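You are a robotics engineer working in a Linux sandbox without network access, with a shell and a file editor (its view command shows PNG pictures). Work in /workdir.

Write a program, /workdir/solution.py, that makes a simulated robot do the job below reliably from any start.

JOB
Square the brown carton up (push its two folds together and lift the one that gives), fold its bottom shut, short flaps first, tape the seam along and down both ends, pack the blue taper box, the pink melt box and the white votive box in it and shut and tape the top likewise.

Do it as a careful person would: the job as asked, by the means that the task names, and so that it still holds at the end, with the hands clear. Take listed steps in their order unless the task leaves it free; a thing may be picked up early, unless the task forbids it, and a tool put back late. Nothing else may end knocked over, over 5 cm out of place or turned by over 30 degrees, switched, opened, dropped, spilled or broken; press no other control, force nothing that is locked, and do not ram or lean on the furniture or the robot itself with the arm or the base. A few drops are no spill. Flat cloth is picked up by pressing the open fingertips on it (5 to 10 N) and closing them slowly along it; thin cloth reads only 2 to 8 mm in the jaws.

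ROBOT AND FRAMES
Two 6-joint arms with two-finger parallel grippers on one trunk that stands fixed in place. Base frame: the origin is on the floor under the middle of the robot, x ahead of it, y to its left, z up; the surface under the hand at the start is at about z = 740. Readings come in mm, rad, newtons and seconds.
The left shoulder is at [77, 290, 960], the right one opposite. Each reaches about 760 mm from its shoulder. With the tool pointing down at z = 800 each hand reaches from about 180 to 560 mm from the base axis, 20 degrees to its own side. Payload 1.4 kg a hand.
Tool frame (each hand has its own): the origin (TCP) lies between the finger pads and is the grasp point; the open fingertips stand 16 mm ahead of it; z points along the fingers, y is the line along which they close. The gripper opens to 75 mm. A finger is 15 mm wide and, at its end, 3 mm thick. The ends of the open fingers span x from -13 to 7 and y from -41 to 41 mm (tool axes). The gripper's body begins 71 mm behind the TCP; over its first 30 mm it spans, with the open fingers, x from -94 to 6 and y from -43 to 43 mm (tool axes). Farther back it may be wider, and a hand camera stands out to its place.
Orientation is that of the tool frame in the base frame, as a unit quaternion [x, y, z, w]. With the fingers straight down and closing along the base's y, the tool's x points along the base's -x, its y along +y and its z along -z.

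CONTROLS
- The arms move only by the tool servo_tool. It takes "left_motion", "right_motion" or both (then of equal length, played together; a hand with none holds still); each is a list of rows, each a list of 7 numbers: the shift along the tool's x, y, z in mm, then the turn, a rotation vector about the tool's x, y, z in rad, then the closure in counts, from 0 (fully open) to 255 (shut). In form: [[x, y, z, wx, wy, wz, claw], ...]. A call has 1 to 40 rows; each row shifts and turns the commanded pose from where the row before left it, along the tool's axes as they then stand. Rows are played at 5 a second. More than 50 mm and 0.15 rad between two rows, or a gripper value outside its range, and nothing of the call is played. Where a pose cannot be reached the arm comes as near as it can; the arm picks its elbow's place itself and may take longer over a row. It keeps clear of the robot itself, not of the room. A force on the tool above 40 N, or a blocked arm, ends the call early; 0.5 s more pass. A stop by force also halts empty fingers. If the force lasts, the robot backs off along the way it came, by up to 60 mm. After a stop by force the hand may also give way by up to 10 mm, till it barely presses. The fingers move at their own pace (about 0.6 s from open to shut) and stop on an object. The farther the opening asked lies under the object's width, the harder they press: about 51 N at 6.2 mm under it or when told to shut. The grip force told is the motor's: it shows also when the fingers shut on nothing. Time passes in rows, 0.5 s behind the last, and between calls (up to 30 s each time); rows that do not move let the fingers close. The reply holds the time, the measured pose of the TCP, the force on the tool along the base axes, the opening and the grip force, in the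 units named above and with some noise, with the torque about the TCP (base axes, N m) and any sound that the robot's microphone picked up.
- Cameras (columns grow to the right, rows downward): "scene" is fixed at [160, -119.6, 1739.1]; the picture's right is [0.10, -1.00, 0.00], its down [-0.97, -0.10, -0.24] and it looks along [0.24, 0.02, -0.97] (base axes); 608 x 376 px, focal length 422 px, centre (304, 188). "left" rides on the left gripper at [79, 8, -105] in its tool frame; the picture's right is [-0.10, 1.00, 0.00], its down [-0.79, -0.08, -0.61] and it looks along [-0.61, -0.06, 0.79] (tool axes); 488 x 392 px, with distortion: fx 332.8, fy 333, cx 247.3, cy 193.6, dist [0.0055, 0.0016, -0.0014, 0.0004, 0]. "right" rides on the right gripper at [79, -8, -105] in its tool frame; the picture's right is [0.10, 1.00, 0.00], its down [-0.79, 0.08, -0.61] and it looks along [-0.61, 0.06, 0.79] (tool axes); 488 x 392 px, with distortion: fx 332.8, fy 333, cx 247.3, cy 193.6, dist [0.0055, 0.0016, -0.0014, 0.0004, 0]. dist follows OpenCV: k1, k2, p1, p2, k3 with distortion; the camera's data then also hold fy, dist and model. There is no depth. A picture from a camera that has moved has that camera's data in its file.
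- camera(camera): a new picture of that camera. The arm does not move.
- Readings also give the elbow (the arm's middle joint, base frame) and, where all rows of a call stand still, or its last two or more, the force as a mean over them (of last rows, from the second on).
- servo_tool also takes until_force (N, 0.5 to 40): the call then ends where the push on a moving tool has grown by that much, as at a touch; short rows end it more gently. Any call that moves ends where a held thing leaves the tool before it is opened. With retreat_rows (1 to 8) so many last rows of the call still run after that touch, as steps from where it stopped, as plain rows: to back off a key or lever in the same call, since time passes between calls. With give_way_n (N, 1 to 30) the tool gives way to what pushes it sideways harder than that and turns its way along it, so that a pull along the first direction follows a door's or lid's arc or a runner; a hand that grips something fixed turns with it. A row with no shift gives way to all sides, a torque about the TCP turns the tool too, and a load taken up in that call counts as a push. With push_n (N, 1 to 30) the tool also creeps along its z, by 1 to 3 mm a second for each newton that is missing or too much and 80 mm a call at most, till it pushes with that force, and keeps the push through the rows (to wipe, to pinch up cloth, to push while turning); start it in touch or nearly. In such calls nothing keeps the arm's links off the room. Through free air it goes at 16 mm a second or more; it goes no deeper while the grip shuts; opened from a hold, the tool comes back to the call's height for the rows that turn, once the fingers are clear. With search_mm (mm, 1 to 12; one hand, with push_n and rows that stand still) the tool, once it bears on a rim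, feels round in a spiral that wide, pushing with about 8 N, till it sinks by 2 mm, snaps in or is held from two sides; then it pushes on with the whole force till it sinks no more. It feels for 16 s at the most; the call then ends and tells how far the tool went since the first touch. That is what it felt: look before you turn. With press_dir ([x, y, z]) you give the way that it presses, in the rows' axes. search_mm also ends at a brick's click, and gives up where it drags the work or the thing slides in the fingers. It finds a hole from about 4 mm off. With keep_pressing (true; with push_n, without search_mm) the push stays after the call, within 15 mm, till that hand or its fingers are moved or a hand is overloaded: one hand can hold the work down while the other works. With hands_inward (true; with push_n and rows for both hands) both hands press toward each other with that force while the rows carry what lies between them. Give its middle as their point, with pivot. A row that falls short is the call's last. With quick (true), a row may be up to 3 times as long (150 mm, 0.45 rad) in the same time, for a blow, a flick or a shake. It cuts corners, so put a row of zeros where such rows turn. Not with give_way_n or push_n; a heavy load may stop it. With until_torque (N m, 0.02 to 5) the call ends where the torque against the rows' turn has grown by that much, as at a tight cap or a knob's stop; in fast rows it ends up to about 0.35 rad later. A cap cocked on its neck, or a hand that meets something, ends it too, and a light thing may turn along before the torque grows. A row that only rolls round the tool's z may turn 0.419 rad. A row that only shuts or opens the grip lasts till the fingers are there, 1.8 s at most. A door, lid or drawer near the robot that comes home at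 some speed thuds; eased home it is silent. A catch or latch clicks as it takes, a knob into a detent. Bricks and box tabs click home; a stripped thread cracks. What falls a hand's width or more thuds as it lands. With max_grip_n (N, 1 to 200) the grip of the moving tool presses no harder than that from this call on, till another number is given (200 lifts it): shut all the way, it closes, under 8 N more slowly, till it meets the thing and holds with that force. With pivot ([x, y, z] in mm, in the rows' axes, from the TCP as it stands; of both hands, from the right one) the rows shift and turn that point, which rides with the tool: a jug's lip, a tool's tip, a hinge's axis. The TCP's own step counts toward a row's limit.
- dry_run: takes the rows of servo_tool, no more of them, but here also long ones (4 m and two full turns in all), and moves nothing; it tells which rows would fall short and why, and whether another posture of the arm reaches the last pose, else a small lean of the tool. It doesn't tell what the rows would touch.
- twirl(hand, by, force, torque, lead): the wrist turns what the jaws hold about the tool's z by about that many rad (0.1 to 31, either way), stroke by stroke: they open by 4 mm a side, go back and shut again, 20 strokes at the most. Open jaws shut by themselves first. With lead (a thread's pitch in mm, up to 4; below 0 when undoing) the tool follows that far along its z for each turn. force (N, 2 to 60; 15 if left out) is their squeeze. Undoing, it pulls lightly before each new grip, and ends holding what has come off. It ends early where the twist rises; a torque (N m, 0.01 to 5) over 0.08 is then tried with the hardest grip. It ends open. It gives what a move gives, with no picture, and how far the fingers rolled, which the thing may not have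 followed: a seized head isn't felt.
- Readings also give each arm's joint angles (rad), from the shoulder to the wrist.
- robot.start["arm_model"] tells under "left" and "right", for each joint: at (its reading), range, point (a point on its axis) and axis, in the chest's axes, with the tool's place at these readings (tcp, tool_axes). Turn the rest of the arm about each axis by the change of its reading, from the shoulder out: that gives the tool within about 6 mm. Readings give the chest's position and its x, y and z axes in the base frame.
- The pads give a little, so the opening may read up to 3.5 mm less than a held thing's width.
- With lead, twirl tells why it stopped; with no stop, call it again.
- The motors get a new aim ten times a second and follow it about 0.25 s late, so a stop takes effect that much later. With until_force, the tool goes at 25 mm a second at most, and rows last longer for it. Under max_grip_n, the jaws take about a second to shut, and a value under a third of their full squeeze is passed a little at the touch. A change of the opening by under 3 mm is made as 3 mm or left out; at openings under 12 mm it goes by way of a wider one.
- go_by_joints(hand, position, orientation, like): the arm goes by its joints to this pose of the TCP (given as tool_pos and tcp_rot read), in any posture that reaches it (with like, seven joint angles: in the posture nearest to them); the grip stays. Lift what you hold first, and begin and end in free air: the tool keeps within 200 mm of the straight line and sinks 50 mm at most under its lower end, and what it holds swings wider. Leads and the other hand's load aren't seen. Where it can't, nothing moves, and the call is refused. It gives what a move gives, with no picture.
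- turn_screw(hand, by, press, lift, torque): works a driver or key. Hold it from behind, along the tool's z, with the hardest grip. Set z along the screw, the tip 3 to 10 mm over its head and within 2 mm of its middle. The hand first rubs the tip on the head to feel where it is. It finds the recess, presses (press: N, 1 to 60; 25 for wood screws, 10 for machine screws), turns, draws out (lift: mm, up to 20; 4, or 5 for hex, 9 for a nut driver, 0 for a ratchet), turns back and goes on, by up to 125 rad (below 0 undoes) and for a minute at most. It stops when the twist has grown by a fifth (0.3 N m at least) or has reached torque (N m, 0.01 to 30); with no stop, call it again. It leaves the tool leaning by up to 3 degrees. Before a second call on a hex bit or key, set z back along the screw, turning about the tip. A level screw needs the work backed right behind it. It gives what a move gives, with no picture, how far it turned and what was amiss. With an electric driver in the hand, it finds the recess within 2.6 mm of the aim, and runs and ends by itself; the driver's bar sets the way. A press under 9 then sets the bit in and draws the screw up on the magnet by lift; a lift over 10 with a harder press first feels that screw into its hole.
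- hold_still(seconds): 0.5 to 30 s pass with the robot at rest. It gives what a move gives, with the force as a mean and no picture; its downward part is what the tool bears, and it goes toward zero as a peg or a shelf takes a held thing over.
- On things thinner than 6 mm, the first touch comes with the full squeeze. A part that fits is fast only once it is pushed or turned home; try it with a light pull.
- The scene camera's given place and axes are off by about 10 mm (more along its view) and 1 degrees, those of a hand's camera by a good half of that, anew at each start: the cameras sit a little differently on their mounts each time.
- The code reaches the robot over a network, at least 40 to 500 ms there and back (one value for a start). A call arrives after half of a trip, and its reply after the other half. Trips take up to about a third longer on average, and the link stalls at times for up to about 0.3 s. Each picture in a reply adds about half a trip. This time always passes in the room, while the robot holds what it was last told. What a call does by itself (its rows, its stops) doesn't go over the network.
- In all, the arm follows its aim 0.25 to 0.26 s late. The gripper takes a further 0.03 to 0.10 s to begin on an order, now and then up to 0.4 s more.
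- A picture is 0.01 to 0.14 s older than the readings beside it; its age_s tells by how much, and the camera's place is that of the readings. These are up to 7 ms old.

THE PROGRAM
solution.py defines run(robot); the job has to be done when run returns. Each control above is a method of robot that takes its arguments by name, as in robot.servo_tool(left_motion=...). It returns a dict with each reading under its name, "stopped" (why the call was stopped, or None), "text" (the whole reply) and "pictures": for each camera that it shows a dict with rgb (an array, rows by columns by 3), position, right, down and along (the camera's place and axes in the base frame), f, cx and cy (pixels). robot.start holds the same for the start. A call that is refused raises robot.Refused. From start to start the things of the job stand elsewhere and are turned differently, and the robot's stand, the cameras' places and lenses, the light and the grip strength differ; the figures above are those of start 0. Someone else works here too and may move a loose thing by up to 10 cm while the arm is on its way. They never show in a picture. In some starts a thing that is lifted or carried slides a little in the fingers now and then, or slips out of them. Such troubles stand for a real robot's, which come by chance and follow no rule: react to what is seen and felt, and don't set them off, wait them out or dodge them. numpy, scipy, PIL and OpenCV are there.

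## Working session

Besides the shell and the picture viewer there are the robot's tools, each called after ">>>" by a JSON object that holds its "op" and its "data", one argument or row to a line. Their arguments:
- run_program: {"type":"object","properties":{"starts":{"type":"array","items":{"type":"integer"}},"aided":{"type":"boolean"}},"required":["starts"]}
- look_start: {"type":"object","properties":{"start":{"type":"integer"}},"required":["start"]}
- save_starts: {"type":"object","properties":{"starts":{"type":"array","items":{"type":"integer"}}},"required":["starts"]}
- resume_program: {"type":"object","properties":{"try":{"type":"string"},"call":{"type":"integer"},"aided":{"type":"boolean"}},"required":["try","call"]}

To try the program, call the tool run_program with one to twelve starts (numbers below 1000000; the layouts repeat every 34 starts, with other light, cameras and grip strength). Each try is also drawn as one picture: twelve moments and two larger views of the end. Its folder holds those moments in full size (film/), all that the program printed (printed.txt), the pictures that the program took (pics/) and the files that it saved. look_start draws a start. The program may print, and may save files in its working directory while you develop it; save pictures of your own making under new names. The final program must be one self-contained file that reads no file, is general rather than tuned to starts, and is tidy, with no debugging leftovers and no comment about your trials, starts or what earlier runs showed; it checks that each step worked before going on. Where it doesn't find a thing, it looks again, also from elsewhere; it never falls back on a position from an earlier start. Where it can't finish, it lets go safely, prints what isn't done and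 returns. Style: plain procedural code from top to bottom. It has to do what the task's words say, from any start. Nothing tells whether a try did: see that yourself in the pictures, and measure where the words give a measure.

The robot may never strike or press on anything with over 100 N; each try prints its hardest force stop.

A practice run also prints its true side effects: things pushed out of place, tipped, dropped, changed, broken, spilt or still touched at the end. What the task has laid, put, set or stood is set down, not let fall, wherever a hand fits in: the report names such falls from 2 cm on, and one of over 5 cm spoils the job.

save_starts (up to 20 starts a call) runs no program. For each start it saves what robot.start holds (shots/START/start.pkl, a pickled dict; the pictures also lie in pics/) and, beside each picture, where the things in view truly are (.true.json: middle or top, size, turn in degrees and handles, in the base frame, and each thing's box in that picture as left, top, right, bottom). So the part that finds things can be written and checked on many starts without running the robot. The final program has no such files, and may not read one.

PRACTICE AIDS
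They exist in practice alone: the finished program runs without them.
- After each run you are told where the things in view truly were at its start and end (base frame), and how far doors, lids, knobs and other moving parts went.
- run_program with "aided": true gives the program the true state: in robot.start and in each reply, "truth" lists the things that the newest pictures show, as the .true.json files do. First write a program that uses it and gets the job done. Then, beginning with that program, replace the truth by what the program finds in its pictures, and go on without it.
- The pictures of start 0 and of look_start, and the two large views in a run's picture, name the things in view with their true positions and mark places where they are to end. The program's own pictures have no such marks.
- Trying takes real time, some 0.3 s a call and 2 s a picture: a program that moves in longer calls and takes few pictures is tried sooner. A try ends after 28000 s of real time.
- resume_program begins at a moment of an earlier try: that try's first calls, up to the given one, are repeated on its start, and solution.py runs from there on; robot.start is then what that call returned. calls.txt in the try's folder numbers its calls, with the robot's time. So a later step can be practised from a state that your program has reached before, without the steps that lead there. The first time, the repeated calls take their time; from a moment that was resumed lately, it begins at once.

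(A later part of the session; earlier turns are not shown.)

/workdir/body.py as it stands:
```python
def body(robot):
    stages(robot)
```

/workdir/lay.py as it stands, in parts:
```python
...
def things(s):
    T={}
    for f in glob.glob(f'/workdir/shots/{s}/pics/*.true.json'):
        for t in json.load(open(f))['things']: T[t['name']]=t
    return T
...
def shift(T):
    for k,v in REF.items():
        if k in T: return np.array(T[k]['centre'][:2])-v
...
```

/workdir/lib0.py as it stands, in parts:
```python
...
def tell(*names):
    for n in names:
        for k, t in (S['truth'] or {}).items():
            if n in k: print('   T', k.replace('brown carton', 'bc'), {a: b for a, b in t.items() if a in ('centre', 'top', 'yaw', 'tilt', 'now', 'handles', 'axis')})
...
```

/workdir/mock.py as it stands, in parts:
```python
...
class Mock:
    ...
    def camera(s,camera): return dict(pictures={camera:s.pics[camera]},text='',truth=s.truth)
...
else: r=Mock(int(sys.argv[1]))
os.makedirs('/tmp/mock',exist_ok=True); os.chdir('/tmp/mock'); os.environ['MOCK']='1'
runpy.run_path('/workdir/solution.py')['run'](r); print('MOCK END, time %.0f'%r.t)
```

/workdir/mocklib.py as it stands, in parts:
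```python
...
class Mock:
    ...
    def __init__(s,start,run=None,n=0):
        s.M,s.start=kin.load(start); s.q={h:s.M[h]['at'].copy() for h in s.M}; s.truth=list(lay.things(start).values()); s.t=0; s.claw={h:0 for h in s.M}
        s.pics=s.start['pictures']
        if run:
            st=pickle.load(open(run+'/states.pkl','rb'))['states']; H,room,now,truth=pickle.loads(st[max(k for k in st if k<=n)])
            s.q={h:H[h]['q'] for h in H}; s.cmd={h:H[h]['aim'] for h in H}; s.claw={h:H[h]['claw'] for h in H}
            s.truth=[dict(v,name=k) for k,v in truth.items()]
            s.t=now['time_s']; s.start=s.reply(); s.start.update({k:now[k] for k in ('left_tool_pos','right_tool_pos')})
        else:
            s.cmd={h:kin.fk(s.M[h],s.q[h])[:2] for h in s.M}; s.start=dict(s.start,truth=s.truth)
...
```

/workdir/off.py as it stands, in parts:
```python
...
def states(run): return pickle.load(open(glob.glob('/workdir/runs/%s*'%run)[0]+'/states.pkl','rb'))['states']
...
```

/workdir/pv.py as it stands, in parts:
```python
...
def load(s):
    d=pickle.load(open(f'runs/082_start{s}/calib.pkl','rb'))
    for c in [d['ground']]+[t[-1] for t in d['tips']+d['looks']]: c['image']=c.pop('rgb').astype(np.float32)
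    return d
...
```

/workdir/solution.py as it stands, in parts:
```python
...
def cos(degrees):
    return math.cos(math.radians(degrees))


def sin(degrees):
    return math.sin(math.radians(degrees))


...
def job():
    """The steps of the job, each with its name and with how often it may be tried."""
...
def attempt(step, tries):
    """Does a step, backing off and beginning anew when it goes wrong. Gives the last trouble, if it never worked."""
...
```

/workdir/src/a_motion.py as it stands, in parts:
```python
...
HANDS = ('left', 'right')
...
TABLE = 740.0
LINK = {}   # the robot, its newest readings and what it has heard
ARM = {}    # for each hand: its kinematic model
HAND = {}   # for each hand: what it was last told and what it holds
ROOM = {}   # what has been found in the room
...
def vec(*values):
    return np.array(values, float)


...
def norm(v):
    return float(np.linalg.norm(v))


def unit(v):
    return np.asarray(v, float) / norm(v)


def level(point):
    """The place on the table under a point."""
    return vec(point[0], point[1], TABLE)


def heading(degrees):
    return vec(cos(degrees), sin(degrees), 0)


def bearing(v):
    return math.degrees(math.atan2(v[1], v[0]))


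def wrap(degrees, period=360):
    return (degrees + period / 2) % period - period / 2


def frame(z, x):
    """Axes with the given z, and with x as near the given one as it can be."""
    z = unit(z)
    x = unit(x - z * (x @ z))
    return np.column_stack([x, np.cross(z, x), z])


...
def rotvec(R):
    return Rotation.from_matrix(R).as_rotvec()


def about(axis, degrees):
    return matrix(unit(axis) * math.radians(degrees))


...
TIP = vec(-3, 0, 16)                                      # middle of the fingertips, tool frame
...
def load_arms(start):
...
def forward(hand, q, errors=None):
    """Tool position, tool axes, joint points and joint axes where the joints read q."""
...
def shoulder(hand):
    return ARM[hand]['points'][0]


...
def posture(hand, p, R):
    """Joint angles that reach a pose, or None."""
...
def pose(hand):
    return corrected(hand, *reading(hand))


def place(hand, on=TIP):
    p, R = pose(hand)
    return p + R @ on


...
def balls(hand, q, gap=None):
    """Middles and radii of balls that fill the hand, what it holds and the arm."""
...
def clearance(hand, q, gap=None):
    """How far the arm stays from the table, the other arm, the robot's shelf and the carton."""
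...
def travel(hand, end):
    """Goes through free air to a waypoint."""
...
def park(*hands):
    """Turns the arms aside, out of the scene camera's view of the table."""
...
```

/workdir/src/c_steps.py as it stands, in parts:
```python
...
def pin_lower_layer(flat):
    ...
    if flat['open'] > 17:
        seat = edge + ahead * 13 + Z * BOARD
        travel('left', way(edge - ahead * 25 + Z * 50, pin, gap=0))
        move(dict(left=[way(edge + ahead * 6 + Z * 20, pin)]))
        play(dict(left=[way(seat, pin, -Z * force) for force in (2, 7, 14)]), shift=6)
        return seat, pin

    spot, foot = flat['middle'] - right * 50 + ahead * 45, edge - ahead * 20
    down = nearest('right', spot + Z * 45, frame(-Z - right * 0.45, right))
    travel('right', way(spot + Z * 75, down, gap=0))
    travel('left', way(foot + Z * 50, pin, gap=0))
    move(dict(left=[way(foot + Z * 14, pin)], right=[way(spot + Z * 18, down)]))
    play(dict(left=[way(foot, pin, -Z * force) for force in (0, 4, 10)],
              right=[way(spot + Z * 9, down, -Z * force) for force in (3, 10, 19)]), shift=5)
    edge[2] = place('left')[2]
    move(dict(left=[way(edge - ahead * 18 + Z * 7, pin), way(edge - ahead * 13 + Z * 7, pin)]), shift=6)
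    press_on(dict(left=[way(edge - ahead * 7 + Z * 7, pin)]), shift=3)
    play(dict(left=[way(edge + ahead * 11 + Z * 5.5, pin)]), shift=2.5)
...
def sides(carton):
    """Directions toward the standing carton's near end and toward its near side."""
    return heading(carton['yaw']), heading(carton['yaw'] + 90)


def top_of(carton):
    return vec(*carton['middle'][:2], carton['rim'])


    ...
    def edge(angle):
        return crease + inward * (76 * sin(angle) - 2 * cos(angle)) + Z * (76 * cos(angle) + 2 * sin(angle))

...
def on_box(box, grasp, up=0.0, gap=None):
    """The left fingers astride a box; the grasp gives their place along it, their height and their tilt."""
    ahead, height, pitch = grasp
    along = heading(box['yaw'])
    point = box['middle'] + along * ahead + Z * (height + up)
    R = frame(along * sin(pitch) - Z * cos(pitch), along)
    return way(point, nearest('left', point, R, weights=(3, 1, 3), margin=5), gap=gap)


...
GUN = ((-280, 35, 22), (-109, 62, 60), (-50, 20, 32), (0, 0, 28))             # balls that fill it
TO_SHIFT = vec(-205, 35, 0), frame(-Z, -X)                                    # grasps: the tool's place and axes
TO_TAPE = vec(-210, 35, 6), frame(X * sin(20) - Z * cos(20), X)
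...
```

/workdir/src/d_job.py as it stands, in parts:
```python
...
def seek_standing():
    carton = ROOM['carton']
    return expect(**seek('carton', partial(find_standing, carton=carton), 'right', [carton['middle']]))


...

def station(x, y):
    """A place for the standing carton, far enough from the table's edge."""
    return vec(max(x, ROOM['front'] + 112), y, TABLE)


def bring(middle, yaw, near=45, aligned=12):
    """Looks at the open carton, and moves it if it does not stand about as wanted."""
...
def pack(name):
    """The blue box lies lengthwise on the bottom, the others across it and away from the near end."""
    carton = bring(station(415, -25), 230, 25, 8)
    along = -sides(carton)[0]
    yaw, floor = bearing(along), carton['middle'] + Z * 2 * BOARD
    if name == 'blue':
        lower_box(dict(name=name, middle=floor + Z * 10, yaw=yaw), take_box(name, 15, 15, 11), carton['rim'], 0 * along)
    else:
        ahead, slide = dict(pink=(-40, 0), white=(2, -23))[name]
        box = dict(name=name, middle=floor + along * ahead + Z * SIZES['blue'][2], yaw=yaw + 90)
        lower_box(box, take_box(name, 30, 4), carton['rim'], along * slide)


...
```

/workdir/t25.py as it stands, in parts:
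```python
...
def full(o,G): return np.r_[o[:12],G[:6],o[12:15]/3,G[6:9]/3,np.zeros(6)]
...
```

```bash
cd /workdir; cp -r src old/src_1050
python - <<'EOF'
import re
for f in ('src/b_vision2.py','src/b_vision3.py'):
    s=open(f).read()
    s=''.join(l for l in s.splitlines(True) if 'DEV[' not in l)
    open(f,'w').write(s)
EOF
cat > src/dev.py <<'EOF'


# ======== dev harness
import pickle, glob, os, json, time, sys, traceback
np.set_printoptions(precision=1, suppress=True, linewidth=170)
DEV = dict(n=0, states={}, truth={}, seen={}, loud=0)
MOCK = os.environ.get('MOCK')
def say(*a, **k): print(*a, **k, file=DEV.setdefault('file', None) or DEV.update(file=open('diag.txt', 'w', 1)) or DEV['file'])
def ints(v): return '(' + ','.join('%d' % round(a) for a in v) + ')'
def where(skip=('play', 'move', 'press_on', 'travel', 'plan', 'where', 'call', 'servo', 'check', 'nearest', 'g', 'at', 'roll', 'fly')):
    f = [f for f in traceback.extract_stack() if f.name not in skip][-1]; return '%s:%d' % (f.name, f.lineno)
def notes(r):
    return ' | '.join(l for l in r['text'].split('\n') if l and not l.startswith(('stops so far', 'left_', 'right_', 'time_s', 'chest', 'left joints', 'right joints', 'truth')))
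def _truth(r):
    if isinstance(r.get('truth'), list):
        DEV['seen'] = {t['name']: t for t in r['truth']}; DEV['truth'].update(DEV['seen'])
def keep():
    DEV['states'][DEV['n']] = pickle.dumps((HAND, ROOM, {k: v for k, v in LINK['now'].items() if k not in ('pictures', 'arm_model')}, DEV['truth']))
def dump():
    keep(); pickle.dump(dict(states=DEV['states'], arm=ARM, log=DEV.get('log'), where=DEV.get('where')), open('states.pkl', 'wb')); pickle.dump(DEV.get('shots', []), open('shots.pkl', 'wb')); json.dump(DEV.get('marks', []), open('marks.json', 'w'))
_call = call
def call(control, **kw):
    r = _call(control, **kw); DEV['n'] += 1; _truth(r); DEV.setdefault('where', {})[DEV['n']] = where()
    if control != 'camera' and notes(r): say('   #%d' % DEV['n'], where(), notes(r)[:200])
    return r
_play = play
def play(ways, *a, **kw):
    try: _play(ways, *a, **kw)
    finally: keep()
    if kw.get('free'): DEV.setdefault('log', []).append((DEV['n'], where(), {h: (place(h) - ways[h][-1][0] - ways[h][-1][1] @ TIP, HAND[h]['load'] is None) for h in ways}))
    if DEV['loud']:
        out = '#%d' % DEV['n']
        for h in ways:
            q, Q = pose(h); p, R = ways[h][-1][:2]
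            out += ' %s %s e%s r%s F%s w%.0f' % (h[0].upper(), ints(p + R @ TIP), ints(q + Q @ TIP - p - R @ TIP), ints(np.degrees(rotvec(Q @ R.T))), ints(LINK['now'][h + '_ft_force']), opening(h))
        say(out, end=''); state()
def state(tag=''):
    out = ' ' + (tag and '#%d %ds %s' % (DEV['n'], LINK['now']['time_s'], tag))
    for k, t in sorted(DEV['seen'].items()):
        if k == 'brown carton': out += ' root%s y%d t%d' % (ints(t['centre']), t['yaw'], t['tilt'])
        elif k.startswith('brown carton') and 'now' in t and abs(t['now']) > 2.5 and 'back wall' not in k: out += ' %s=%d' % (''.join(w[0] for w in k.split()[2:]), t['now'])
        elif 'gun' in k and DEV.get('gun') or ' box' in k and DEV.get('boxes'): out += ' %s%s y%d t%d' % (k[0].upper(), ints(t['centre']), t['yaw'], t['tilt'])
    say(out); keep()
def sig(r): return [round(r['time_s'], 1)] + [round(v) for v in [*r['left_tool_pos'], *r['right_tool_pos']]]
def mark(index, name):
    call('hold_still', seconds=0.5); DEV.setdefault('marks', []).append((index, DEV['n'], sig(LINK['now']))); state('== %d %s' % (index, name))
def resume(robot):
    if robot.start.get('time_s', 0) > 0:
        me = np.array(sig(robot.start)); best = None
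        for f in sorted(glob.glob('/workdir/runs/*/marks.json'))[-400:]:
            for index, n, s in json.load(open(f)):
                d = np.abs(me - s) @ ([5] + [1] * 6)
                if best is None or d < best[0]: best = d, f.split('/')[-2], index, n
        print('resumed', best); begin(robot, best[1], best[3]); return best[2]
    begin(robot); return 0
def stages(robot, first=None, last=99, skip=(), after=None, most=99):
    at = resume(robot); at = at if first is None else first; done = True; troubles = []
    for index, (name, tries, step) in enumerate(job()):
        if index < at or index in skip: continue
        if index > last: break
        if index > at or not index: mark(index, name)
        def logged():
            try: step()
            except (Trouble, robot.Refused) as e:
                tb = [f for f in traceback.extract_tb(e.__traceback__) if f.name not in ('logged', 'play', 'move', 'press_on', 'servo', 'check', 'plan', 'advance', 'g')]
                say('!! #%d %s: %s' % (DEV['n'], name, str(e)[:70]), ' '.join('%s:%d' % (f.name, f.lineno) for f in tb[-3:])); state(); troubles.append(index); raise
        trouble = attempt(logged, min(tries, most)); dump()
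        if trouble:
            mark(index, 'GAVE UP'); print('GAVE UP at', index, name, trouble, troubles); return
        if after: after(index)
    else: index += 1
    mark(index, 'end'); print('got to', index, 'troubles in', troubles)
def begin(robot, run=None, n=0):
    LINK.update(robot=robot, now=robot.start, heard=''); DEV['n'] = n
    if run:
        old = pickle.load(open(glob.glob('/workdir/runs/%s*' % run)[0] + '/states.pkl', 'rb'))
        ARM.update(old['arm']); DEV['states'] = {k: v for k, v in old['states'].items() if k <= n}
        if n not in DEV['states']: print('WARNING: state of call', max(DEV['states']))
        hand, room, now, DEV['truth'] = pickle.loads(DEV['states'][max(DEV['states'])]); HAND.update(hand); ROOM.update(room)
        if 'left_tool_pos' not in robot.start: LINK['now'] = now
    else: load_arms(robot.start)
    _truth(robot.start)
def run(robot):
    try: body(robot)
    except Exception: print(" <- ".join("%s:%d" % (f.name, f.lineno) for f in traceback.extract_tb(sys.exc_info()[2])[::-1]), repr(sys.exc_info()[1]))
    dump()
def snap(*names):
    for n in names: call('camera', camera=n)
    keep()
def ang(n): return DEV['truth'].get('brown carton ' + n, {}).get('now')
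def true_shear(): return ang('left wall') if 'brown carton left wall' in DEV['seen'] else ang('right wall') if 'brown carton right wall' in DEV['seen'] else 180 - (ang('back wall') or 178)
def true_carton():
    t = DEV['truth']['brown carton']; e = heading(t['yaw']); phi = true_shear(); r = vec(*t['centre'])
    up = r[2] < 830
    d = about(Z, -phi if up else phi) @ e; k = np.cross(Z, e) * (-1 if up else 1)
    c = r + d * 75 + k * 1.75
    yaw = 135 + wrap(t['yaw'] - 135, 180)
    return dict(middle=level(c), yaw=yaw, shear=wrap(bearing(d) - yaw - 90, 180), rim=r[2] + 50.5)
def true_gun():
    t = DEV['truth']['green tape gun']
    return dict(middle=level(vec(*t['centre']) + about(Z, t['yaw']) @ vec(32, 10, 0)), yaw=t['yaw'])
def true_flat():
    t = DEV['truth']['brown carton']
    return dict(middle=level(vec(*t['centre']) + heading(t['yaw']) * 75), yaw=t['yaw'], open=true_shear())
def true_box(name):
    t = [v for k, v in DEV['truth'].items() if k.startswith(name) and k.endswith('box')][0]
    c = level(t['centre']); az = bearing(c - shoulder('left'))
    return dict(name=name, middle=c, yaw=az + 180 + wrap(t['yaw'] - az, 180))
EOF
cat > src/dev2.py <<'EOF'
def whole(h,q,gap=None):
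    P,r=balls(h,q,gap); pts=forward(h,q)[2]
    return np.vstack([P,[pts[1]+(pts[2]-pts[1])*t for t in (0,0.33,0.66,1)]]),np.r_[r,[50]*4]
def apart(A,B): return (np.linalg.norm(A[0][:,None]-B[0][None],axis=2)-A[1][:,None]-B[1][None]).min()
def margin(h,q):
    rng=ARM[h]['range']; return np.degrees(np.minimum(q-rng[:,0]-[0,0,0.35,0,0,0],rng[:,1]-q)).min()
def shelf(h,q):
    P,r=balls(h,q); out=np.column_stack([P[:,0]-160,P[:,2]-870])
    return (np.linalg.norm(np.maximum(out,0),axis=1)+np.minimum(out.max(axis=1),0)-r).min()
def peek(hand, target, frm, dist=260):
    """camera of hand looks at target from direction frm"""
    cam = vec(79, 8 if hand == 'left' else -8, -105); look = unit(vec(-0.61, 0, 0.79)); best = None
    for roll in range(0, 360, 30):
        z = -unit(frm); C = frame(z, np.cross(z, Z) + 1e-3 * X) @ about(Z, roll); R = C @ frame(look, X).T
        p = target + unit(frm) * dist - R @ cam; q = posture(hand, p, R)
        if q is not None and clearance(hand, q) > 15 and (best is None or margin(hand, q) > best[0]): best = margin(hand, q), p, R
    if best is None: return say('no peek')
    travel(hand, best[1:]); shoot(hand)
def contents():
    c = true_carton(); a, b = sides(c)
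    say('    contents', [(k[0], ints(((vec(*t['centre']) - c['middle']) @ a, (vec(*t['centre']) - c['middle']) @ b, t['foot_top_z'][0], t['foot_top_z'][1], wrap(t['yaw'] - c['yaw'], 180), t['tilt']))) for k, t in DEV['seen'].items() if k.endswith(' box')], ints(c['middle'][:2]), '%d' % c['yaw'])
_shoot = shoot
def shoot(name):
    c = _shoot(name); keep()
    DEV.setdefault('shots', []).append(dict({k: v for k, v in c.items() if k not in ('image', 'tint', 'shown')}, n=DEV['n'], png=cv2.imencode('.png', np.dstack([np.uint8(c['image']), c['shown']]))[1], truth=dict(DEV['truth']), seen=list(DEV['seen']), room=pickle.dumps(ROOM), by=[f.name for f in traceback.extract_stack()][-4:-1]))
    return c
_locate = locate
def locate(*a, **k):
    at, fit = _locate(*a, **k); DEV.setdefault('fits', []).append((at, fit)); return at, fit
def watched(find, tell):
    def g(camera, *a, **k):
        DEV['fits'] = []; found = find(camera, *a, **k); at, fit = max(DEV['fits'], key=lambda f: f[1][2])
        try: text = tell(found, at, *a, **k)
        except Exception as e: text = 'at' + ints(at)
        say('#%d' % DEV['n'], camera['name'][0], find.__name__[5:], 'NOT FOUND' * (not found), text, 'fit' + ints(100 * vec(*fit[:2])))
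        return found
    return g
def off(b, t, period=180): return [*(b['middle'] - t['middle'])[:2], wrap(b['yaw'] - t['yaw'], period)]
def tell_box(b, at, name, *a, **k):
    t = true_box(name); return '%s %s err%s' % (name, ints([*t['middle'][:2], t['yaw']]), ints(off(b, t)))
def tell_flat(b, at, *a, **k):
    t = true_flat(); return '%s err%s' % (ints([*t['middle'][:2], t['yaw'], t['open']]), ints([*off(b, t, 360), b['open'] - t['open']]))
def tell_gun(b, at, *a, **k):
    t = true_gun(); return '%s err%s' % (ints([*t['middle'][:2], t['yaw']]), ints(off(b, t, 360)))
def tell_standing(b, at, *a, **k):
    t = true_carton(); up = b['rim'] < 900
    return '%s err%s bends%s true%s' % (ints([*t['middle'][:2], t['yaw'], t['shear'], t['rim']]), ints([*off(b, t), b['shear'] - t['shear']]), ints(at[4:]), ints([ang('%s %s flap' % (k, 'top' if up else 'bottom')) or 0 for k in ('left', 'right', 'front', 'back')]))
find_box, find_flat, find_lying, find_gun, find_standing = watched(find_box, tell_box), watched(find_flat, tell_flat), watched(find_lying, tell_flat), watched(find_gun, tell_gun), watched(find_standing, tell_standing)

if MOCK:
    say = print
    def leads(hand, q, push): return np.zeros(6), np.full(6, 1e-4)
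    _plan=plan
    def plan(ways,*a):
        st=_plan(ways,*a); n=len(next(iter(st.values()))); worst=[1e3,1e3,1e3]
        for i in range(1,n):
            q={h:(st[h][i]['q'] if h in st else HAND[h]['q']) for h in HANDS}
            worst=np.minimum(worst,[apart(whole('left',q['left']),whole('right',q['right'])),min(shelf(h,q[h]) for h in st),min(margin(h,q[h]) for h in st)])
        miss=max(norm(forward(h,s['q'])[0]-s['goal'][0]) for h in st for s in st[h])
        if worst[0]<25 or worst[1]<10 or worst[2]<3 or miss>2: print('CHECK #%d'%DEV['n'],'apart %d shelf %d margin %d'%tuple(worst),'miss %d'%miss,where())
        return st
    _nearest = nearest
    def nearest(hand, point, R, *a, **k):
        got = _nearest(hand, point, R, *a, **k); d = math.degrees(norm(rotvec(got @ R.T))); w = where(('nearest', 'where', 'at', 'hold', 'touch', '<listcomp>', '<dictcomp>', 'nip', 'on_box')).split(':')[0]
        DEV.setdefault('dev', {})[w] = max(DEV.get('dev', {}).get(w, 0), round(d)); return got
    def shoot(name): return None
    def get_bearings(): park()
    def find_flat(camera): return dict(true_flat(), open=2)
    def find_lying(camera, flat): return dict(flat)
    def find_box(camera, name, *a): return dict(ROOM.get(name) or true_box(name))
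    def find_gun(camera, *a): return dict(ROOM.get('gun') or true_gun())
    def find_standing(camera, carton): return dict(carton)
    def measure_table(*a):
        dx, dy = true_gun()['middle'][:2] - (443, -480); return 200 + round(dx / 50) * 50, 259 + round(dy / 50) * 50
    _check = check
    def check(good, complaint): _check(good or 'reach' not in complaint, complaint)
    _grip = grip
    def grip(hand, gap, force=200):
        _grip(hand, gap, force); return 48 if hand == 'left' else 21.5
    def opening(hand): return 30
    _hook = hook_box
    def hook_box(box):
        _hook(box); ROOM[box['name']] = dict(box, middle=box['middle'] + unit(level(shoulder('left')) - box['middle']) * 90)
    _square = square_up
    def square_up(flat): _square(flat); ROOM['flat'] = dict(flat, open=80)
    _stages = stages
    def stages(*a, **k): _stages(*a, **k); print('MOCK deviations', DEV.get('dev'))
EOF
cat > mk.sh <<'EOF'
cat src/a_motion.py src/b_*.py src/c_steps.py src/d_*.py src/dev.py src/dev2.py body.py > solution.py && if [ -n "$1" ]; then python mock.py "$@" | grep -E 'MOCK|Trouble|Error|CHECK|!!|GAVE' | cut -c1-${W:-260} | tail -${T:-24}; fi
EOF
time T=80 sh mk.sh 0
```

```text
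true_gun:1738 <- find_gun:1817 <- seek:847 <- seek_gun:1401 <- survey:1442 <- logged:1701 <- attempt:1615 <- stages:1705 <- stages:1833 <- body:1835 <- run:1722 KeyError('green tape gun')
MOCK END, time 7
real	0m0.801s
user	0m0.895s
sys	0m0.078s
```

```bash
cd /workdir; cat lay.py | head -40; python -c "
import lay
for s in (0,12,4): print(list(lay.things(s).keys()))"
```

```text
import json,glob,numpy as np
def things(s):
    T={}
    for f in glob.glob(f'/workdir/shots/{s}/pics/*.true.json'):
        for t in json.load(open(f))['things']: T[t['name']]=t
    return T
REF={'purple wax rosette':(348,286),'teal wax rosette':(408,286),'pink wax bloom':(348,344),'plant board':(408,315),'green tape gun':(412,-493),'carton leaflet':(767,-180),'tall wax cactus':(468,315)}
def shift(T):
    for k,v in REF.items():
        if k in T: return np.array(T[k]['centre'][:2])-v
if __name__=='__main__':
  for s in range(34):
    T=things(s); d=shift(T)
    f=lambda n: '%4d %4d %4d'%(*T[n]['centre'][:2],T[n]['yaw']) if n in T else '   -    -    -'
    print('%2d'%s,'d',d if d is None else '%4d %4d'%tuple(d),'| C',f('brown carton'),'| B',f('blue taper box'),'| P',f('pink melt box'),'| W',f('white votive box'),'| G',f('green tape gun'))
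  names={}
  for s in range(34):
    T=things(s); d=shift(T)
    for k,t in T.items():
        if 'brown' not in k and ' box' not in k and 'centre' in t and d is not None: names.setdefault(k,[]).append([*(np.array(t['centre'][:2])-d),t['centre'][2],t.get('yaw',0),*t.get('size',[0,0,0])])
  for k,v in names.items(): print(k,len(v),np.min(v,0),np.max(v,0)[:4])
['brown carton', 'blue taper box', 'brown carton inside', 'pink melt box', 'white votive box', 'brown carton left bottom flap', 'brown carton front bottom flap', 'brown carton left wall', 'brown carton back bottom flap', 'purple wax rosette', 'brown carton back wall', 'brown carton left top flap', 'teal wax rosette', 'brown carton front top flap', 'brown carton back top flap', 'pink wax bloom']
['brown carton', 'blue taper box', 'brown carton inside', 'pink melt box', 'white votive box', 'brown carton left bottom flap', 'brown carton front bottom flap', 'brown carton back bottom flap', 'brown carton left wall', 'pink wax bloom', 'brown carton back wall', 'brown carton left top flap', 'concrete candle trough', 'purple wax rosette', 'brown carton front top flap', 'yellow wax bloom']
['brown carton', 'blue taper box', 'brown carton inside', 'pink melt box', 'white votive box', 'pink wax bloom', 'brown carton left bottom flap', 'brown carton front bottom flap', 'purple wax rosette', 'concrete candle trough', 'brown carton back bottom flap', 'brown carton left wall', 'plant board', 'teal wax rosette', 'brown carton right bottom flap', 'tall wax cactus']
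```

```bash
cd /workdir; python - <<'EOF'
s=open('mock.py').read()
s=s.replace("os.makedirs('/tmp/mock'","d=lay.shift({t['name']:t for t in r.truth}); d=np.zeros(2) if d is None else np.round(d/50)*50; os.environ['DX'],os.environ['DY']=map(str,d)\nos.makedirs('/tmp/mock'")
open('mock.py','w').write(s)
s=open('src/dev2.py').read()
s=s.replace("""    def find_gun(camera, *a): return dict(ROOM.get('gun') or true_gun())""","""    DX, DY = float(os.environ['DX']), float(os.environ['DY'])
    def find_gun(camera, *a): return dict(ROOM.get('gun') or dict(middle=vec(443 + DX, -480 + DY, TABLE), yaw=6))""")
s=s.replace("""        dx, dy = true_gun()['middle'][:2] - (443, -480); return 200 + round(dx / 50) * 50, 259 + round(dy / 50) * 50""","""        return 200 + DX, 259 + DY""")
open('src/dev2.py','w').write(s)
EOF
time T=80 sh mk.sh 0
```

```text
CHECK #45 apart 104 shelf 58 margin 0 miss 0 drag_flat:897
CHECK #223 apart 24 shelf 117 margin 48 miss 0 tape_seam:1344
CHECK #232 apart 23 shelf 120 margin 35 miss 0 tape_seam:1354
CHECK #233 apart 20 shelf 98 margin 35 miss 0 tape_seam:1355
CHECK #234 apart 21 shelf 101 margin 37 miss 0 tape_seam:1355
CHECK #235 apart 24 shelf 121 margin 42 miss 0 tape_seam:1355
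CHECK #289 apart 290 shelf 74 margin 2 miss 0 lower_box:1247
CHECK #296 apart 290 shelf 83 margin 2 miss 0 lower_box:1253
CHECK #473 apart 24 shelf 118 margin 33 miss 0 tape_seam:1344
CHECK #482 apart 23 shelf 47 margin 32 miss 0 tape_seam:1354
CHECK #483 apart 20 shelf 25 margin 30 miss 0 tape_seam:1355
CHECK #484 apart 21 shelf 28 margin 29 miss 0 tape_seam:1355
CHECK #485 apart 24 shelf 53 margin 30 miss 0 tape_seam:1355
MOCK deviations {'within_reach': 13, 'take_box': 0, 'lay_box': 0, 'hook_box': 12, 'drag_flat': 4, 'pin_lower_layer': 0, 'lift_off': 11, 'fold_flap': 23, 'crease_flap': 17, 'carry': 8, 'steady': 0, 'align': 20, 'turn_upright': 0, 'turn_over': 9, 'lower_box': 13
MOCK END, time 1255
real	0m25.436s
user	0m25.499s
sys	0m0.078s
```

```bash
cd /workdir; nproc; for s in 12 4 23 9 7 33; do (python mock.py $s | grep -E 'MOCK|Trouble|Error|CHECK|!!|GAVE' | grep -vE 'apart 2[0-4] .*tape_seam' | cut -c1-330 > /tmp/m$s.txt) & done; wait; for s in 12 4 23 9 7 33; do echo "-- $s"; cat /tmp/m$s.txt; done
```

```text
2
-- 12
CHECK #7 apart 277 shelf 64 margin -1 miss 0 take_box:1215
CHECK #8 apart 312 shelf 57 margin -1 miss 0 take_box:1216
CHECK #10 apart 305 shelf 61 margin -3 miss 0 take_box:1223
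CHECK #11 apart 304 shelf 71 margin 0 miss 0 lay_box:1236
CHECK #17 apart 450 shelf 62 margin -2 miss 0 take_box:1215
CHECK #18 apart 453 shelf 56 margin -2 miss 0 take_box:1216
CHECK #20 apart 453 shelf 60 margin 0 miss 0 take_box:1223
CHECK #21 apart 452 shelf 72 margin 1 miss 0 lay_box:1236
CHECK #46 apart 311 shelf 56 margin -5 miss 0 drag_flat:887
CHECK #49 apart 173 shelf 49 margin -8 miss 0 drag_flat:888
CHECK #50 apart 173 shelf 48 margin -8 miss 0 drag_flat:889
CHECK #51 apart 153 shelf 50 margin -8 miss 0 drag_flat:897
CHECK #52 apart 137 shelf 54 margin -4 miss 0 drag_flat:897
CHECK #53 apart 137 shelf 59 margin 0 miss 0 drag_flat:902
CHECK #55 apart 481 shelf 67 margin 0 miss 0 pin_lower_layer:920
CHECK #162 apart 246 shelf 79 margin 2 miss 0 fold_flap:1093
CHECK #163 apart 251 shelf 78 margin 2 miss 0 fold_flap:1097
CHECK #164 apart 271 shelf 79 margin 1 miss 0 fold_flap:1097
CHECK #165 apart 275 shelf 80 margin 2 miss 0 fold_flap:1099
CHECK #168 apart 259 shelf 85 margin -4 miss 0 fold_flap:1090
CHECK #169 apart 261 shelf 83 margin -2 miss 0 fold_flap:1091
CHECK #170 apart 264 shelf 82 margin -1 miss 0 fold_flap:1093
CHECK #171 apart 272 shelf 83 margin -1 miss 0 fold_flap:1093
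CHECK #172 apart 287 shelf 84 margin 0 miss 0 fold_flap:1093
CHECK #173 apart 301 shelf 84 margin 2 miss 0 fold_flap:1093
CHECK #178 apart 269 shelf 82 margin 2 miss 0 fold_flap:1099
!! #181 tape the bottom: a pose is out of reach shift_gun:1497 travel:460 route:437
!! #183 tape the bottom: a pose is out of reach shift_gun:1497 travel:460 route:437
!! #185 tape the bottom: a pose is out of reach shift_gun:1497 travel:460 route:437
!! #187 tape the bottom: a pose is out of reach shift_gun:1497 travel:460 route:437
 #190 513s == 13 GAVE UP root(488,-231,742) y-99 t0
GAVE UP at 13 tape the bottom a pose is out of reach [13, 13, 13, 13]
MOCK deviations {'within_reach': 64, 'take_box': 6, 'lay_box': 0, 'hook_box': 49, 'drag_flat': 33, 'pin_lower_layer': 0, 'lift_off': 12, 'fold_flap': 25, 'crease_flap': 21, 'carry': 9}
MOCK END, time 514
-- 4
CHECK #43 apart 400 shelf 62 margin -2 miss 0 drag_flat:887
CHECK #45 apart 142 shelf 56 margin -2 miss 0 drag_flat:888
CHECK #46 apart 141 shelf 55 margin -2 miss 0 drag_flat:889
CHECK #47 apart 124 shelf 56 margin -1 miss 0 drag_flat:897
CHECK #48 apart 109 shelf 58 margin 0 miss 0 drag_flat:897
!! #51 square the carton up: a pose is out of reach pin_lower_layer:920 travel:460 route:437
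!! #53 square the carton up: a pose is out of reach pin_lower_layer:920 travel:460 route:437
!! #55 square the carton up: a pose is out of reach pin_lower_layer:920 travel:460 route:437
!! #57 square the carton up: a pose is out of reach pin_lower_layer:920 travel:460 route:437
!! #59 square the carton up: a pose is out of reach pin_lower_layer:920 travel:460 route:437
!! #61 square the carton up: a pose is out of reach pin_lower_layer:920 travel:460 route:437
!! #63 square the carton up: a pose is out of reach pin_lower_layer:920 travel:460 route:437
!! #65 square the carton up: a pose is out of reach pin_lower_layer:920 travel:460 route:437
!! #67 square the carton up: a pose is out of reach pin_lower_layer:920 travel:460 route:437
!! #69 square the carton up: a pose is out of reach pin_lower_layer:920 travel:460 route:437
 #72 168s == 5 GAVE UP root(513,-79,742) y-83 t0
GAVE UP at 5 square the carton up a pose is out of reach [5, 5, 5, 5, 5, 5, 5, 5, 5, 5]
MOCK deviations {'within_reach': 50, 'take_box': 0, 'lay_box': 0, 'hook_box': 42, 'drag_flat': 16, 'pin_lower_layer': 6}
MOCK END, time 169
-- 23
CHECK #41 apart 108 shelf 64 margin 0 miss 0 drag_flat:887
CHECK #42 apart 111 shelf 58 margin 0 miss 0 drag_flat:888
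CHECK #43 apart 112 shelf 57 margin 0 miss 0 drag_flat:889
CHECK #45 apart 160 shelf 54 margin -4 miss 0 drag_flat:897
CHECK #46 apart 160 shelf 58 margin 0 miss 0 drag_flat:902
CHECK #289 apart 290 shelf 73 margin 2 miss 0 lower_box:1247
CHECK #296 apart 290 shelf 83 margin 2 miss 0 lower_box:1253
MOCK deviations {'within_reach': 7, 'take_box': 1, 'lay_box': 0, 'hook_box': 5, 'drag_flat': 17, 'pin_lower_layer': 0, 'lift_off': 11, 'fold_flap': 23, 'crease_flap': 17, 'carry': 8, 'steady': 0, 'align': 20, 'turn_upright': 0, 'turn_over': 9, 'lower_box': 13, 'shove_contents': 5}
MOCK END, time 1261
-- 9
true_flat:1741 <- find_flat:1814 <- seek:847 <- seek_flat:1368 <- survey:1437 <- logged:1701 <- attempt:1615 <- stages:1705 <- stages:1834 <- body:1836 <- run:1722 KeyError('brown carton')
MOCK END, time 6
-- 7
CHECK #17 apart 494 shelf 64 margin -2 miss 0 take_box:1215
CHECK #18 apart 496 shelf 58 margin -2 miss 0 take_box:1216
CHECK #20 apart 496 shelf 62 margin -1 miss 0 take_box:1223
CHECK #21 apart 495 shelf 73 margin 0 miss 0 lay_box:1236
CHECK #43 apart 394 shelf 64 margin 0 miss 0 drag_flat:887
CHECK #45 apart 118 shelf 59 margin 1 miss 0 drag_flat:888
CHECK #46 apart 118 shelf 59 margin 1 miss 0 drag_flat:889
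CHECK #47 apart 110 shelf 58 margin 0 miss 0 drag_flat:897
CHECK #48 apart 102 shelf 59 margin 1 miss 0 drag_flat:897
CHECK #292 apart 289 shelf 98 margin 2 miss 0 lower_box:1247
CHECK #299 apart 290 shelf 83 margin 2 miss 0 lower_box:1253
MOCK deviations {'within_reach': 47, 'take_box': 6, 'lay_box': 0, 'hook_box': 40, 'drag_flat': 7, 'pin_lower_layer': 0, 'lift_off': 11, 'fold_flap': 23, 'crease_flap': 17, 'carry': 8, 'steady': 0, 'align': 20, 'turn_upright': 0, 'turn_over': 9, 'lower_box': 13, 'shove_contents': 5}
MOCK END, time 1276
-- 33
true_flat:1741 <- find_flat:1814 <- seek:847 <- seek_flat:1368 <- survey:1437 <- logged:1701 <- attempt:1615 <- stages:1705 <- stages:1834 <- body:1836 <- run:1722 KeyError('brown carton')
MOCK END, time 5
```

```bash
cd /workdir; cat >> lay.py <<'EOF'
def full(s):
    """things of a layout, from its start pictures and from runs that only looked"""
    import pickle,os
    f='/workdir/shots/full%d.json'%(s%34)
    if os.path.exists(f): return json.load(open(f))
    T=things(s%34)
    for d in sorted(glob.glob('/workdir/runs/*start*')):
        if int(d.split('start')[1])%34!=s%34 or not os.path.exists(d+'/states.pkl'): continue
        st=pickle.load(open(d+'/states.pkl','rb'))['states']
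        for k in sorted(st)[:12]:
            if k<14:
                for n,t in pickle.loads(st[k])[3].items(): T.setdefault(n,t)
    for k in (s%34+34,s%34+68):
        for n,t in things(k).items(): T.setdefault(n,t)
    json.dump(T,open(f,'w')); return T
EOF
python - <<'EOF'
import lay,numpy as np
for s in range(34):
    T=lay.full(s); d=lay.shift(T)
    f=lambda n: '%4d %4d %4d'%(*T[n]['centre'][:2],T[n]['yaw']) if n in T else '   -    -    -'
    print('%2d'%s,'d',d if d is None else '%4d %4d'%tuple(d),'| C',f('brown carton'),'| B',f('blue taper box'),'| P',f('pink melt box'),'| W',f('white votive box'),'| G',f('green tape gun'))
EOF
sed -i 's/list(lay.things(start).values())/list(lay.full(start).values())/' mock.py mocklib.py
```

```text
Traceback (most recent call last):
  File "<stdin>", line 3, in <module>
  File "/workdir/lay.py", line 30, in full
    st=pickle.load(open(d+'/states.pkl','rb'))['states']
       ~~~~~~~~~~~~~~~~~~~~~~~~~~~~~~~~~~~~~~~^^^^^^^^^^
KeyError: 'states'
```

```bash
cd /workdir; sed -i "s/st=pickle.load(open(d+'\/states.pkl','rb'))\['states'\]/st=pickle.load(open(d+'\/states.pkl','rb')).get('states',{})/" lay.py; rm -f shots/full*.json
python - <<'EOF'
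import lay,numpy as np
for s in range(34):
    T=lay.full(s); d=lay.shift(T)
    f=lambda n: '%4d %4d %4d'%(*T[n]['centre'][:2],T[n]['yaw']) if n in T else '   -    -    -'
    print('%2d'%s,'d',d if d is None else '%4d %4d'%tuple(d),'| C',f('brown carton'),'| B',f('blue taper box'),'| P',f('pink melt box'),'| W',f('white votive box'),'| G',f('green tape gun'))
EOF
```

```text
Traceback (most recent call last):
  File "<stdin>", line 3, in <module>
  File "/workdir/lay.py", line 33, in full
    for n,t in pickle.loads(st[k])[3].items(): T.setdefault(n,t)
               ~~~~~~~~~~~~~~~~~~~^^^
IndexError: tuple index out of range
```

```bash
cd /workdir; sed -i "s/for n,t in pickle.loads(st\[k\])\[3\].items()/for n,t in (*pickle.loads(st[k]),{},{},{})[3].items()/" lay.py; rm -f shots/full*.json
python - <<'EOF'
import lay,numpy as np
for s in range(34):
    T=lay.full(s); d=lay.shift(T)
    f=lambda n: '%4d %4d %4d'%(*T[n]['centre'][:2],T[n]['yaw']) if n in T else '   -    -    -'
    print('%2d'%s,'d',d if d is None else '%4d %4d'%tuple(d),'| C',f('brown carton'),'| B',f('blue taper box'),'| P',f('pink melt box'),'| W',f('white votive box'),'| G',f('green tape gun'))
EOF
```

```text
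 0 d    0    0 | C  378 -105  -90 | B  374  208    2 | P  308  113   13 | W  562   83  116 | G  412 -493    6
 1 d    0  -50 | C  354 -190  -69 | B  305  115  -13 | P  280   -3    1 | W  475   58 -121 | G    -    -    -
 2 d  100  -50 | C  551 -178 -100 | B  456  144  178 | P  389   23 -169 | W  641   47  -28 | G  512 -543    6
 3 d   50    0 | C  453 -145  -78 | B  377  168 -171 | P  490   57   -9 | W  612   90  -90 | G    -    -    -
 4 d  150  100 | C  513  -79  -83 | B  479  277 -178 | P  455  144   -8 | W  728  294   58 | G  562 -393    6
 5 d   50  100 | C  428  -58  -73 | B  564  310    2 | P  342  209 -169 | W  554  181  -54 | G  462 -393    6
 6 d  100  -50 | C  478 -155  -90 | B  448  100    2 | P  423   15   -4 | W  631  120  120 | G    -    -    -
 7 d  100   50 | C  474  -61  -79 | B  721  151 -122 | P  411  109    7 | W  558  176  142 | G  512 -443    6
 8 d  100  -50 | C  520 -148 -110 | B  512   73 -124 | P  355   11 -169 | W  368  119   39 | G  512 -543    6
 9 d  150  -50 | C    -    -    - | B  640  112  -19 | P  482  111    6 | W  683    4    2 | G    -    -    -
10 d  100   50 | C  435  -85  -91 | B  485  228    5 | P  465  116  114 | W  613  126 -169 | G  512 -443    6
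11 d  100 -100 | C  429 -194  -86 | B  622   74 -148 | P  464  -10  149 | W  620  -39    1 | G    -    -    -
12 d  150 -100 | C  488 -231  -99 | B  521   78  -33 | P  436  -44   10 | W  702  -30   24 | G    -    -    -
13 d  150    0 | C  528 -105  -90 | B  458  185  155 | P  473   65   -4 | W  700  106  105 | G    -    -    -
14 d  100  -50 | C    -    -    - | B  469  122   18 | P  393   29  176 | W  672  132   61 | G    -    -    -
15 d    0    0 | C  422 -120 -102 | B  394  181    0 | P  386   63 -177 | W  553   79    2 | G    -    -    -
16 d  100    0 | C  498 -128  -99 | B  429  183    2 | P  395  108   -7 | W  601   84  150 | G    -    -    -
17 d   50    0 | C  428 -105  -90 | B  500  104 -110 | P  359  116 -158 | W  614  112  106 | G    -    -    -
18 d   50   50 | C  428  -55  -90 | B  398  200    2 | P  396  118    5 | W  628  174 -110 | G  462 -443    6
19 d    0  -50 | C    -    -    - | B  348  100    2 | P  323   15   -4 | W  546   51   79 | G  412 -543    6
20 d  150  -50 | C  491 -165  -63 | B  461  105   11 | P  436   -2  177 | W  672  -43  -72 | G  562 -543    6
21 d   50    0 | C  458 -144 -119 | B  479  169   -7 | P  335   70  -18 | W  563   58  142 | G    -    -    -
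22 d  150  100 | C  461  -20  -94 | B  574  238    0 | P  508  168    2 | W  434  309    8 | G  562 -393    6
23 d    0   50 | C  411 -144  -12 | B  391  189  -96 | P  538  227   14 | W  541   98  -38 | G  412 -443    6
24 d    0    0 | C  378 -105  -90 | B  348  150    2 | P  323   65   -4 | W  602   99   79 | G    -    -    -
25 d  150  100 | C  510  -60  -87 | B  471  296  -12 | P  403  177   87 | W  659  198  -13 | G  562 -393    6
26 d   50    0 | C  375 -165   11 | B  380  178  -10 | P  374   54 -157 | W  514   77 -174 | G  462 -493    6
27 d    0    0 | C  419 -142  -98 | B  575  157  -87 | P  394  100  163 | W  275  197   97 | G  412 -493    6
28 d   50   50 | C  408  -63  -90 | B  382  196   -5 | P  396  113   -6 | W  555  207  157 | G  462 -443    6
29 d  150  -50 | C    -    -    - | B  470  129  -20 | P  549   22    8 | W  740  101   15 | G    -    -    -
30 d   50  -50 | C    -    -    - | B  449  135  -15 | P  346   11 -172 | W  541   23  160 | G    -    -    -
31 d   50   50 | C  337  -21  -83 | B  388  248   -7 | P  490  130   -2 | W  623  120  107 | G  462 -443    6
32 d  100  -50 | C    -    -    - | B  458  126  -12 | P  662  111  -25 | W  484    9  -19 | G    -    -    -
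33 d   50 -100 | C    -    -    - | B  374   78 -159 | P  342  -35   18 | W  543    4  152 | G    -    -    -
```

```bash
cd /workdir; python - <<'EOF'
s=open('src/dev2.py').read()
s=s.replace("    def find_flat(camera): return dict(true_flat(), open=2)","    def find_flat(camera): return dict(true_flat(), open=2) if 'brown carton' in DEV['truth'] else dict(middle=vec(400 + DX, -200 + DY, TABLE), yaw=-100, open=2)")
open('src/dev2.py','w').write(s)
s=open('src/c_steps.py').read()
s=s.replace("""    down = nearest('right', spot + Z * 45, frame(-Z - right * 0.45, right))
""","""    down = nearest('right', spot + Z * 75, frame(-Z - right * 0.45, right))
""")
s=s.replace("""TO_SHIFT = vec(-205, 35, 0), frame(-Z, -X)                                    # grasps""","""TO_SHIFT = vec(-205, 35, 0), frame(X * sin(18) - Z * cos(18), -X)             # grasps""")
open('src/c_steps.py','w').write(s)
EOF
sh mk.sh; sed -n 920p solution.py
cat > mm.sh <<'EOF'
sh mk.sh; for s in "$@"; do (python mock.py $s | grep -E 'MOCK|Trouble|Error|CHECK|!!|GAVE' | grep -vE "apart 2[0-4] .*tape_seam|margin [-]?[0-3] miss 0" | cut -c1-330 | uniq -f2 > /tmp/m$s.txt) & done; wait; for s in "$@"; do echo "-- $s"; cat /tmp/m$s.txt; done
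EOF
sh mm.sh 12 4 9 33
```

```text
    travel('right', way(spot + Z * 75, down, gap=0))
-- 12
CHECK #46 apart 311 shelf 56 margin -5 miss 0 drag_flat:887
CHECK #49 apart 173 shelf 49 margin -8 miss 0 drag_flat:888
CHECK #50 apart 173 shelf 48 margin -8 miss 0 drag_flat:889
CHECK #51 apart 153 shelf 50 margin -8 miss 0 drag_flat:897
CHECK #52 apart 137 shelf 54 margin -4 miss 0 drag_flat:897
CHECK #168 apart 259 shelf 85 margin -4 miss 0 fold_flap:1090
!! #296 pack the blue box: a pose is out of reach lower_box:1247 travel:460 route:437
 #340 866s == 15 GAVE UP root(488,-231,742) y-99 t0
GAVE UP at 15 pack the blue box a pose is out of reach [15, 15, 15, 15]
MOCK deviations {'within_reach': 64, 'take_box': 6, 'lay_box': 0, 'hook_box': 49, 'drag_flat': 33, 'pin_lower_layer': 1, 'lift_off': 12, 'fold_flap': 25, 'crease_flap': 21, 'carry': 12, 'steady': 0, 'align': 21, 'turn_upright': 0, 'turn_over': 8, 'lower_box': 10}
MOCK END, time 867
-- 4
CHECK #164 apart 259 shelf 85 margin -4 miss 0 fold_flap:1090
CHECK #289 apart 534 shelf 54 margin -4 miss 0 take_box:1216
!! #292 pack the blue box: a pose is out of reach lower_box:1247 travel:460 route:437
CHECK #301 apart 534 shelf 54 margin -4 miss 0 take_box:1216
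!! #304 pack the blue box: a pose is out of reach lower_box:1247 travel:460 route:437
CHECK #313 apart 534 shelf 54 margin -4 miss 0 take_box:1216
!! #316 pack the blue box: a pose is out of reach lower_box:1247 travel:460 route:437
CHECK #325 apart 534 shelf 54 margin -4 miss 0 take_box:1216
!! #328 pack the blue box: a pose is out of reach lower_box:1247 travel:460 route:437
 #336 829s == 15 GAVE UP root(513,-79,742) y-83 t0
GAVE UP at 15 pack the blue box a pose is out of reach [15, 15, 15, 15]
MOCK deviations {'within_reach': 50, 'take_box': 9, 'lay_box': 5, 'hook_box': 42, 'drag_flat': 16, 'pin_lower_layer': 8, 'lift_off': 12, 'fold_flap': 25, 'crease_flap': 21, 'carry': 12, 'steady': 0, 'align': 21, 'turn_upright': 0, 'turn_over': 8, 'lower_box': 10}
MOCK END, time 829
-- 9
CHECK #46 apart 373 shelf 56 margin -4 miss 0 drag_flat:887
CHECK #48 apart 173 shelf 46 margin -11 miss 1 drag_flat:888
CHECK #49 apart 173 shelf 45 margin -11 miss 1 drag_flat:889
CHECK #50 apart 155 shelf 49 margin -8 miss 0 drag_flat:897
CHECK #51 apart 137 shelf 54 margin -4 miss 0 drag_flat:897
CHECK #167 apart 259 shelf 85 margin -4 miss 0 fold_flap:1090
!! #295 pack the blue box: a pose is out of reach lower_box:1247 travel:460 route:437
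 #339 862s == 15 GAVE UP
GAVE UP at 15 pack the blue box a pose is out of reach [15, 15, 15, 15]
MOCK deviations {'within_reach': 47, 'take_box': 7, 'lay_box': 0, 'hook_box': 41, 'drag_flat': 36, 'pin_lower_layer': 0, 'lift_off': 12, 'fold_flap': 25, 'crease_flap': 21, 'carry': 12, 'steady': 0, 'align': 21, 'turn_upright': 0, 'turn_over': 8, 'lower_box': 10}
MOCK END, time 863
-- 33
CHECK #40 apart 299 shelf 58 margin -5 miss 0 drag_flat:887
CHECK #43 apart 166 shelf 50 margin -8 miss 0 drag_flat:888
CHECK #44 apart 166 shelf 50 margin -8 miss 0 drag_flat:889
CHECK #45 apart 143 shelf 51 margin -8 miss 0 drag_flat:897
MOCK deviations {'within_reach': 17, 'take_box': 0, 'lay_box': 0, 'hook_box': 10, 'drag_flat': 29, 'pin_lower_layer': 0, 'lift_off': 11, 'fold_flap': 23, 'crease_flap': 17, 'carry': 8, 'steady': 0, 'align': 20, 'turn_upright': 0, 'turn_over': 9, 'lower_box': 13, 'shove_contents': 5}
MOCK END, time 1259
```

```bash
cd /workdir; python - <<'EOF'
s=open('src/c_steps.py').read()
s=s.replace("nearest('left', point, R, weights=(3, 1, 3), margin=5)","nearest('left', point, R, weights=(1.5, 0.5, 1.5), margin=5)")
open('src/c_steps.py','w').write(s)
s=open('src/d_job.py').read()
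s=s.replace('''def station(x, y):
    """A place for the standing carton, far enough from the table's edge."""
    return vec(max(x, ROOM['front'] + 112), y, TABLE)''','''def station(x, y, inset=112):
    """A place for the standing carton, far enough from the table's edge."""
    return vec(max(x, ROOM['front'] + inset), y, TABLE)''')
s=s.replace("bring(station(415, -25), 230, 25, 8)","bring(station(415, -20, 85), 230, 25, 8)")
open('src/d_job.py','w').write(s)
s=open('src/dev2.py').read()
s=s.replace("""        DEV.setdefault('dev', {})[w] =""","""        if w in os.environ.get('DEVS', '').split(): print('MOCK', w, ints(point), ints(np.degrees(rotvec(R.T @ got))))
        DEV.setdefault('dev', {})[w] =""")
open('src/dev2.py','w').write(s)
EOF
DEVS="lower_box" sh mm.sh 12 | grep -v drag_flat | tr '\n' ';' | sed 's/MOCK lower_box//g'; sh mm.sh 4
```

```text
-- 12;CHECK #168 apart 259 shelf 85 margin -4 miss 0 fold_flap:1090; (445,-8,953) (-8,-1,1); (445,-8,895) (-2,-1,0); (445,-8,836) (0,0,0); (445,-8,778) (0,0,0); (445,-8,777) (0,0,0); (445,-8,771) (0,0,0); (445,-8,817) (0,0,0); (445,-8,862) (0,0,0); (445,-8,908) (-3,-1,0); (445,-8,953) (-8,-1,1); (386,-31,952) (0,-15,0); (386,-31,899) (0,-8,0); (386,-31,846) (0,-3,0); (386,-31,793) (0,-1,0); (386,-31,792) (0,-1,0); (386,-31,786) (0,-1,0); (386,-31,828) (0,-2,0); (386,-31,869) (0,-5,0); (386,-31,911) (0,-10,0); (386,-31,952) (0,-15,0); (428,18,958) (0,-15,0); (428,18,905) (0,-9,0); (428,18,852) (0,-4,0); (428,18,799) (0,0,0); (413,1,798) (0,0,0); (413,1,792) (0,0,0); (413,1,834) (0,-2,0); (413,1,875) (0,-6,0); (413,1,917) (0,-10,0); (413,1,958) (0,-15,0);MOCK END, time 1310;-- 4
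CHECK #164 apart 259 shelf 85 margin -4 miss 0 fold_flap:1090
MOCK deviations {'within_reach': 53, 'take_box': 9, 'lay_box': 0, 'hook_box': 42, 'drag_flat': 16, 'pin_lower_layer': 8, 'lift_off': 12, 'fold_flap': 25, 'crease_flap': 21, 'carry': 10, 'steady': 0, 'align': 21, 'turn_upright': 0, 'turn_over': 8, 'lower_box': 15, 'shove_contents': 9}
MOCK END, time 1275
```

```bash
cd /workdir; cat > body.py <<'EOF'
def after(index):
    name = job()[index][0]
    if name.startswith('pack'): contents()
    if name.startswith('tape') and not MOCK:
        with suppress(Trouble):
            c = seek_standing(); a, b = sides(c); top = top_of(c)
            peek('left', top + a * 108 - Z * 25, a + Z * 0.7, 230); park('left')
            peek('right', top - a * 108 - Z * 25, -a + Z * 0.7, 230); park('right')
def body(robot):
    DEV['gun'] = 0
    stages(robot, after=after)
EOF
sh mk.sh
```

```text
(no output)
```

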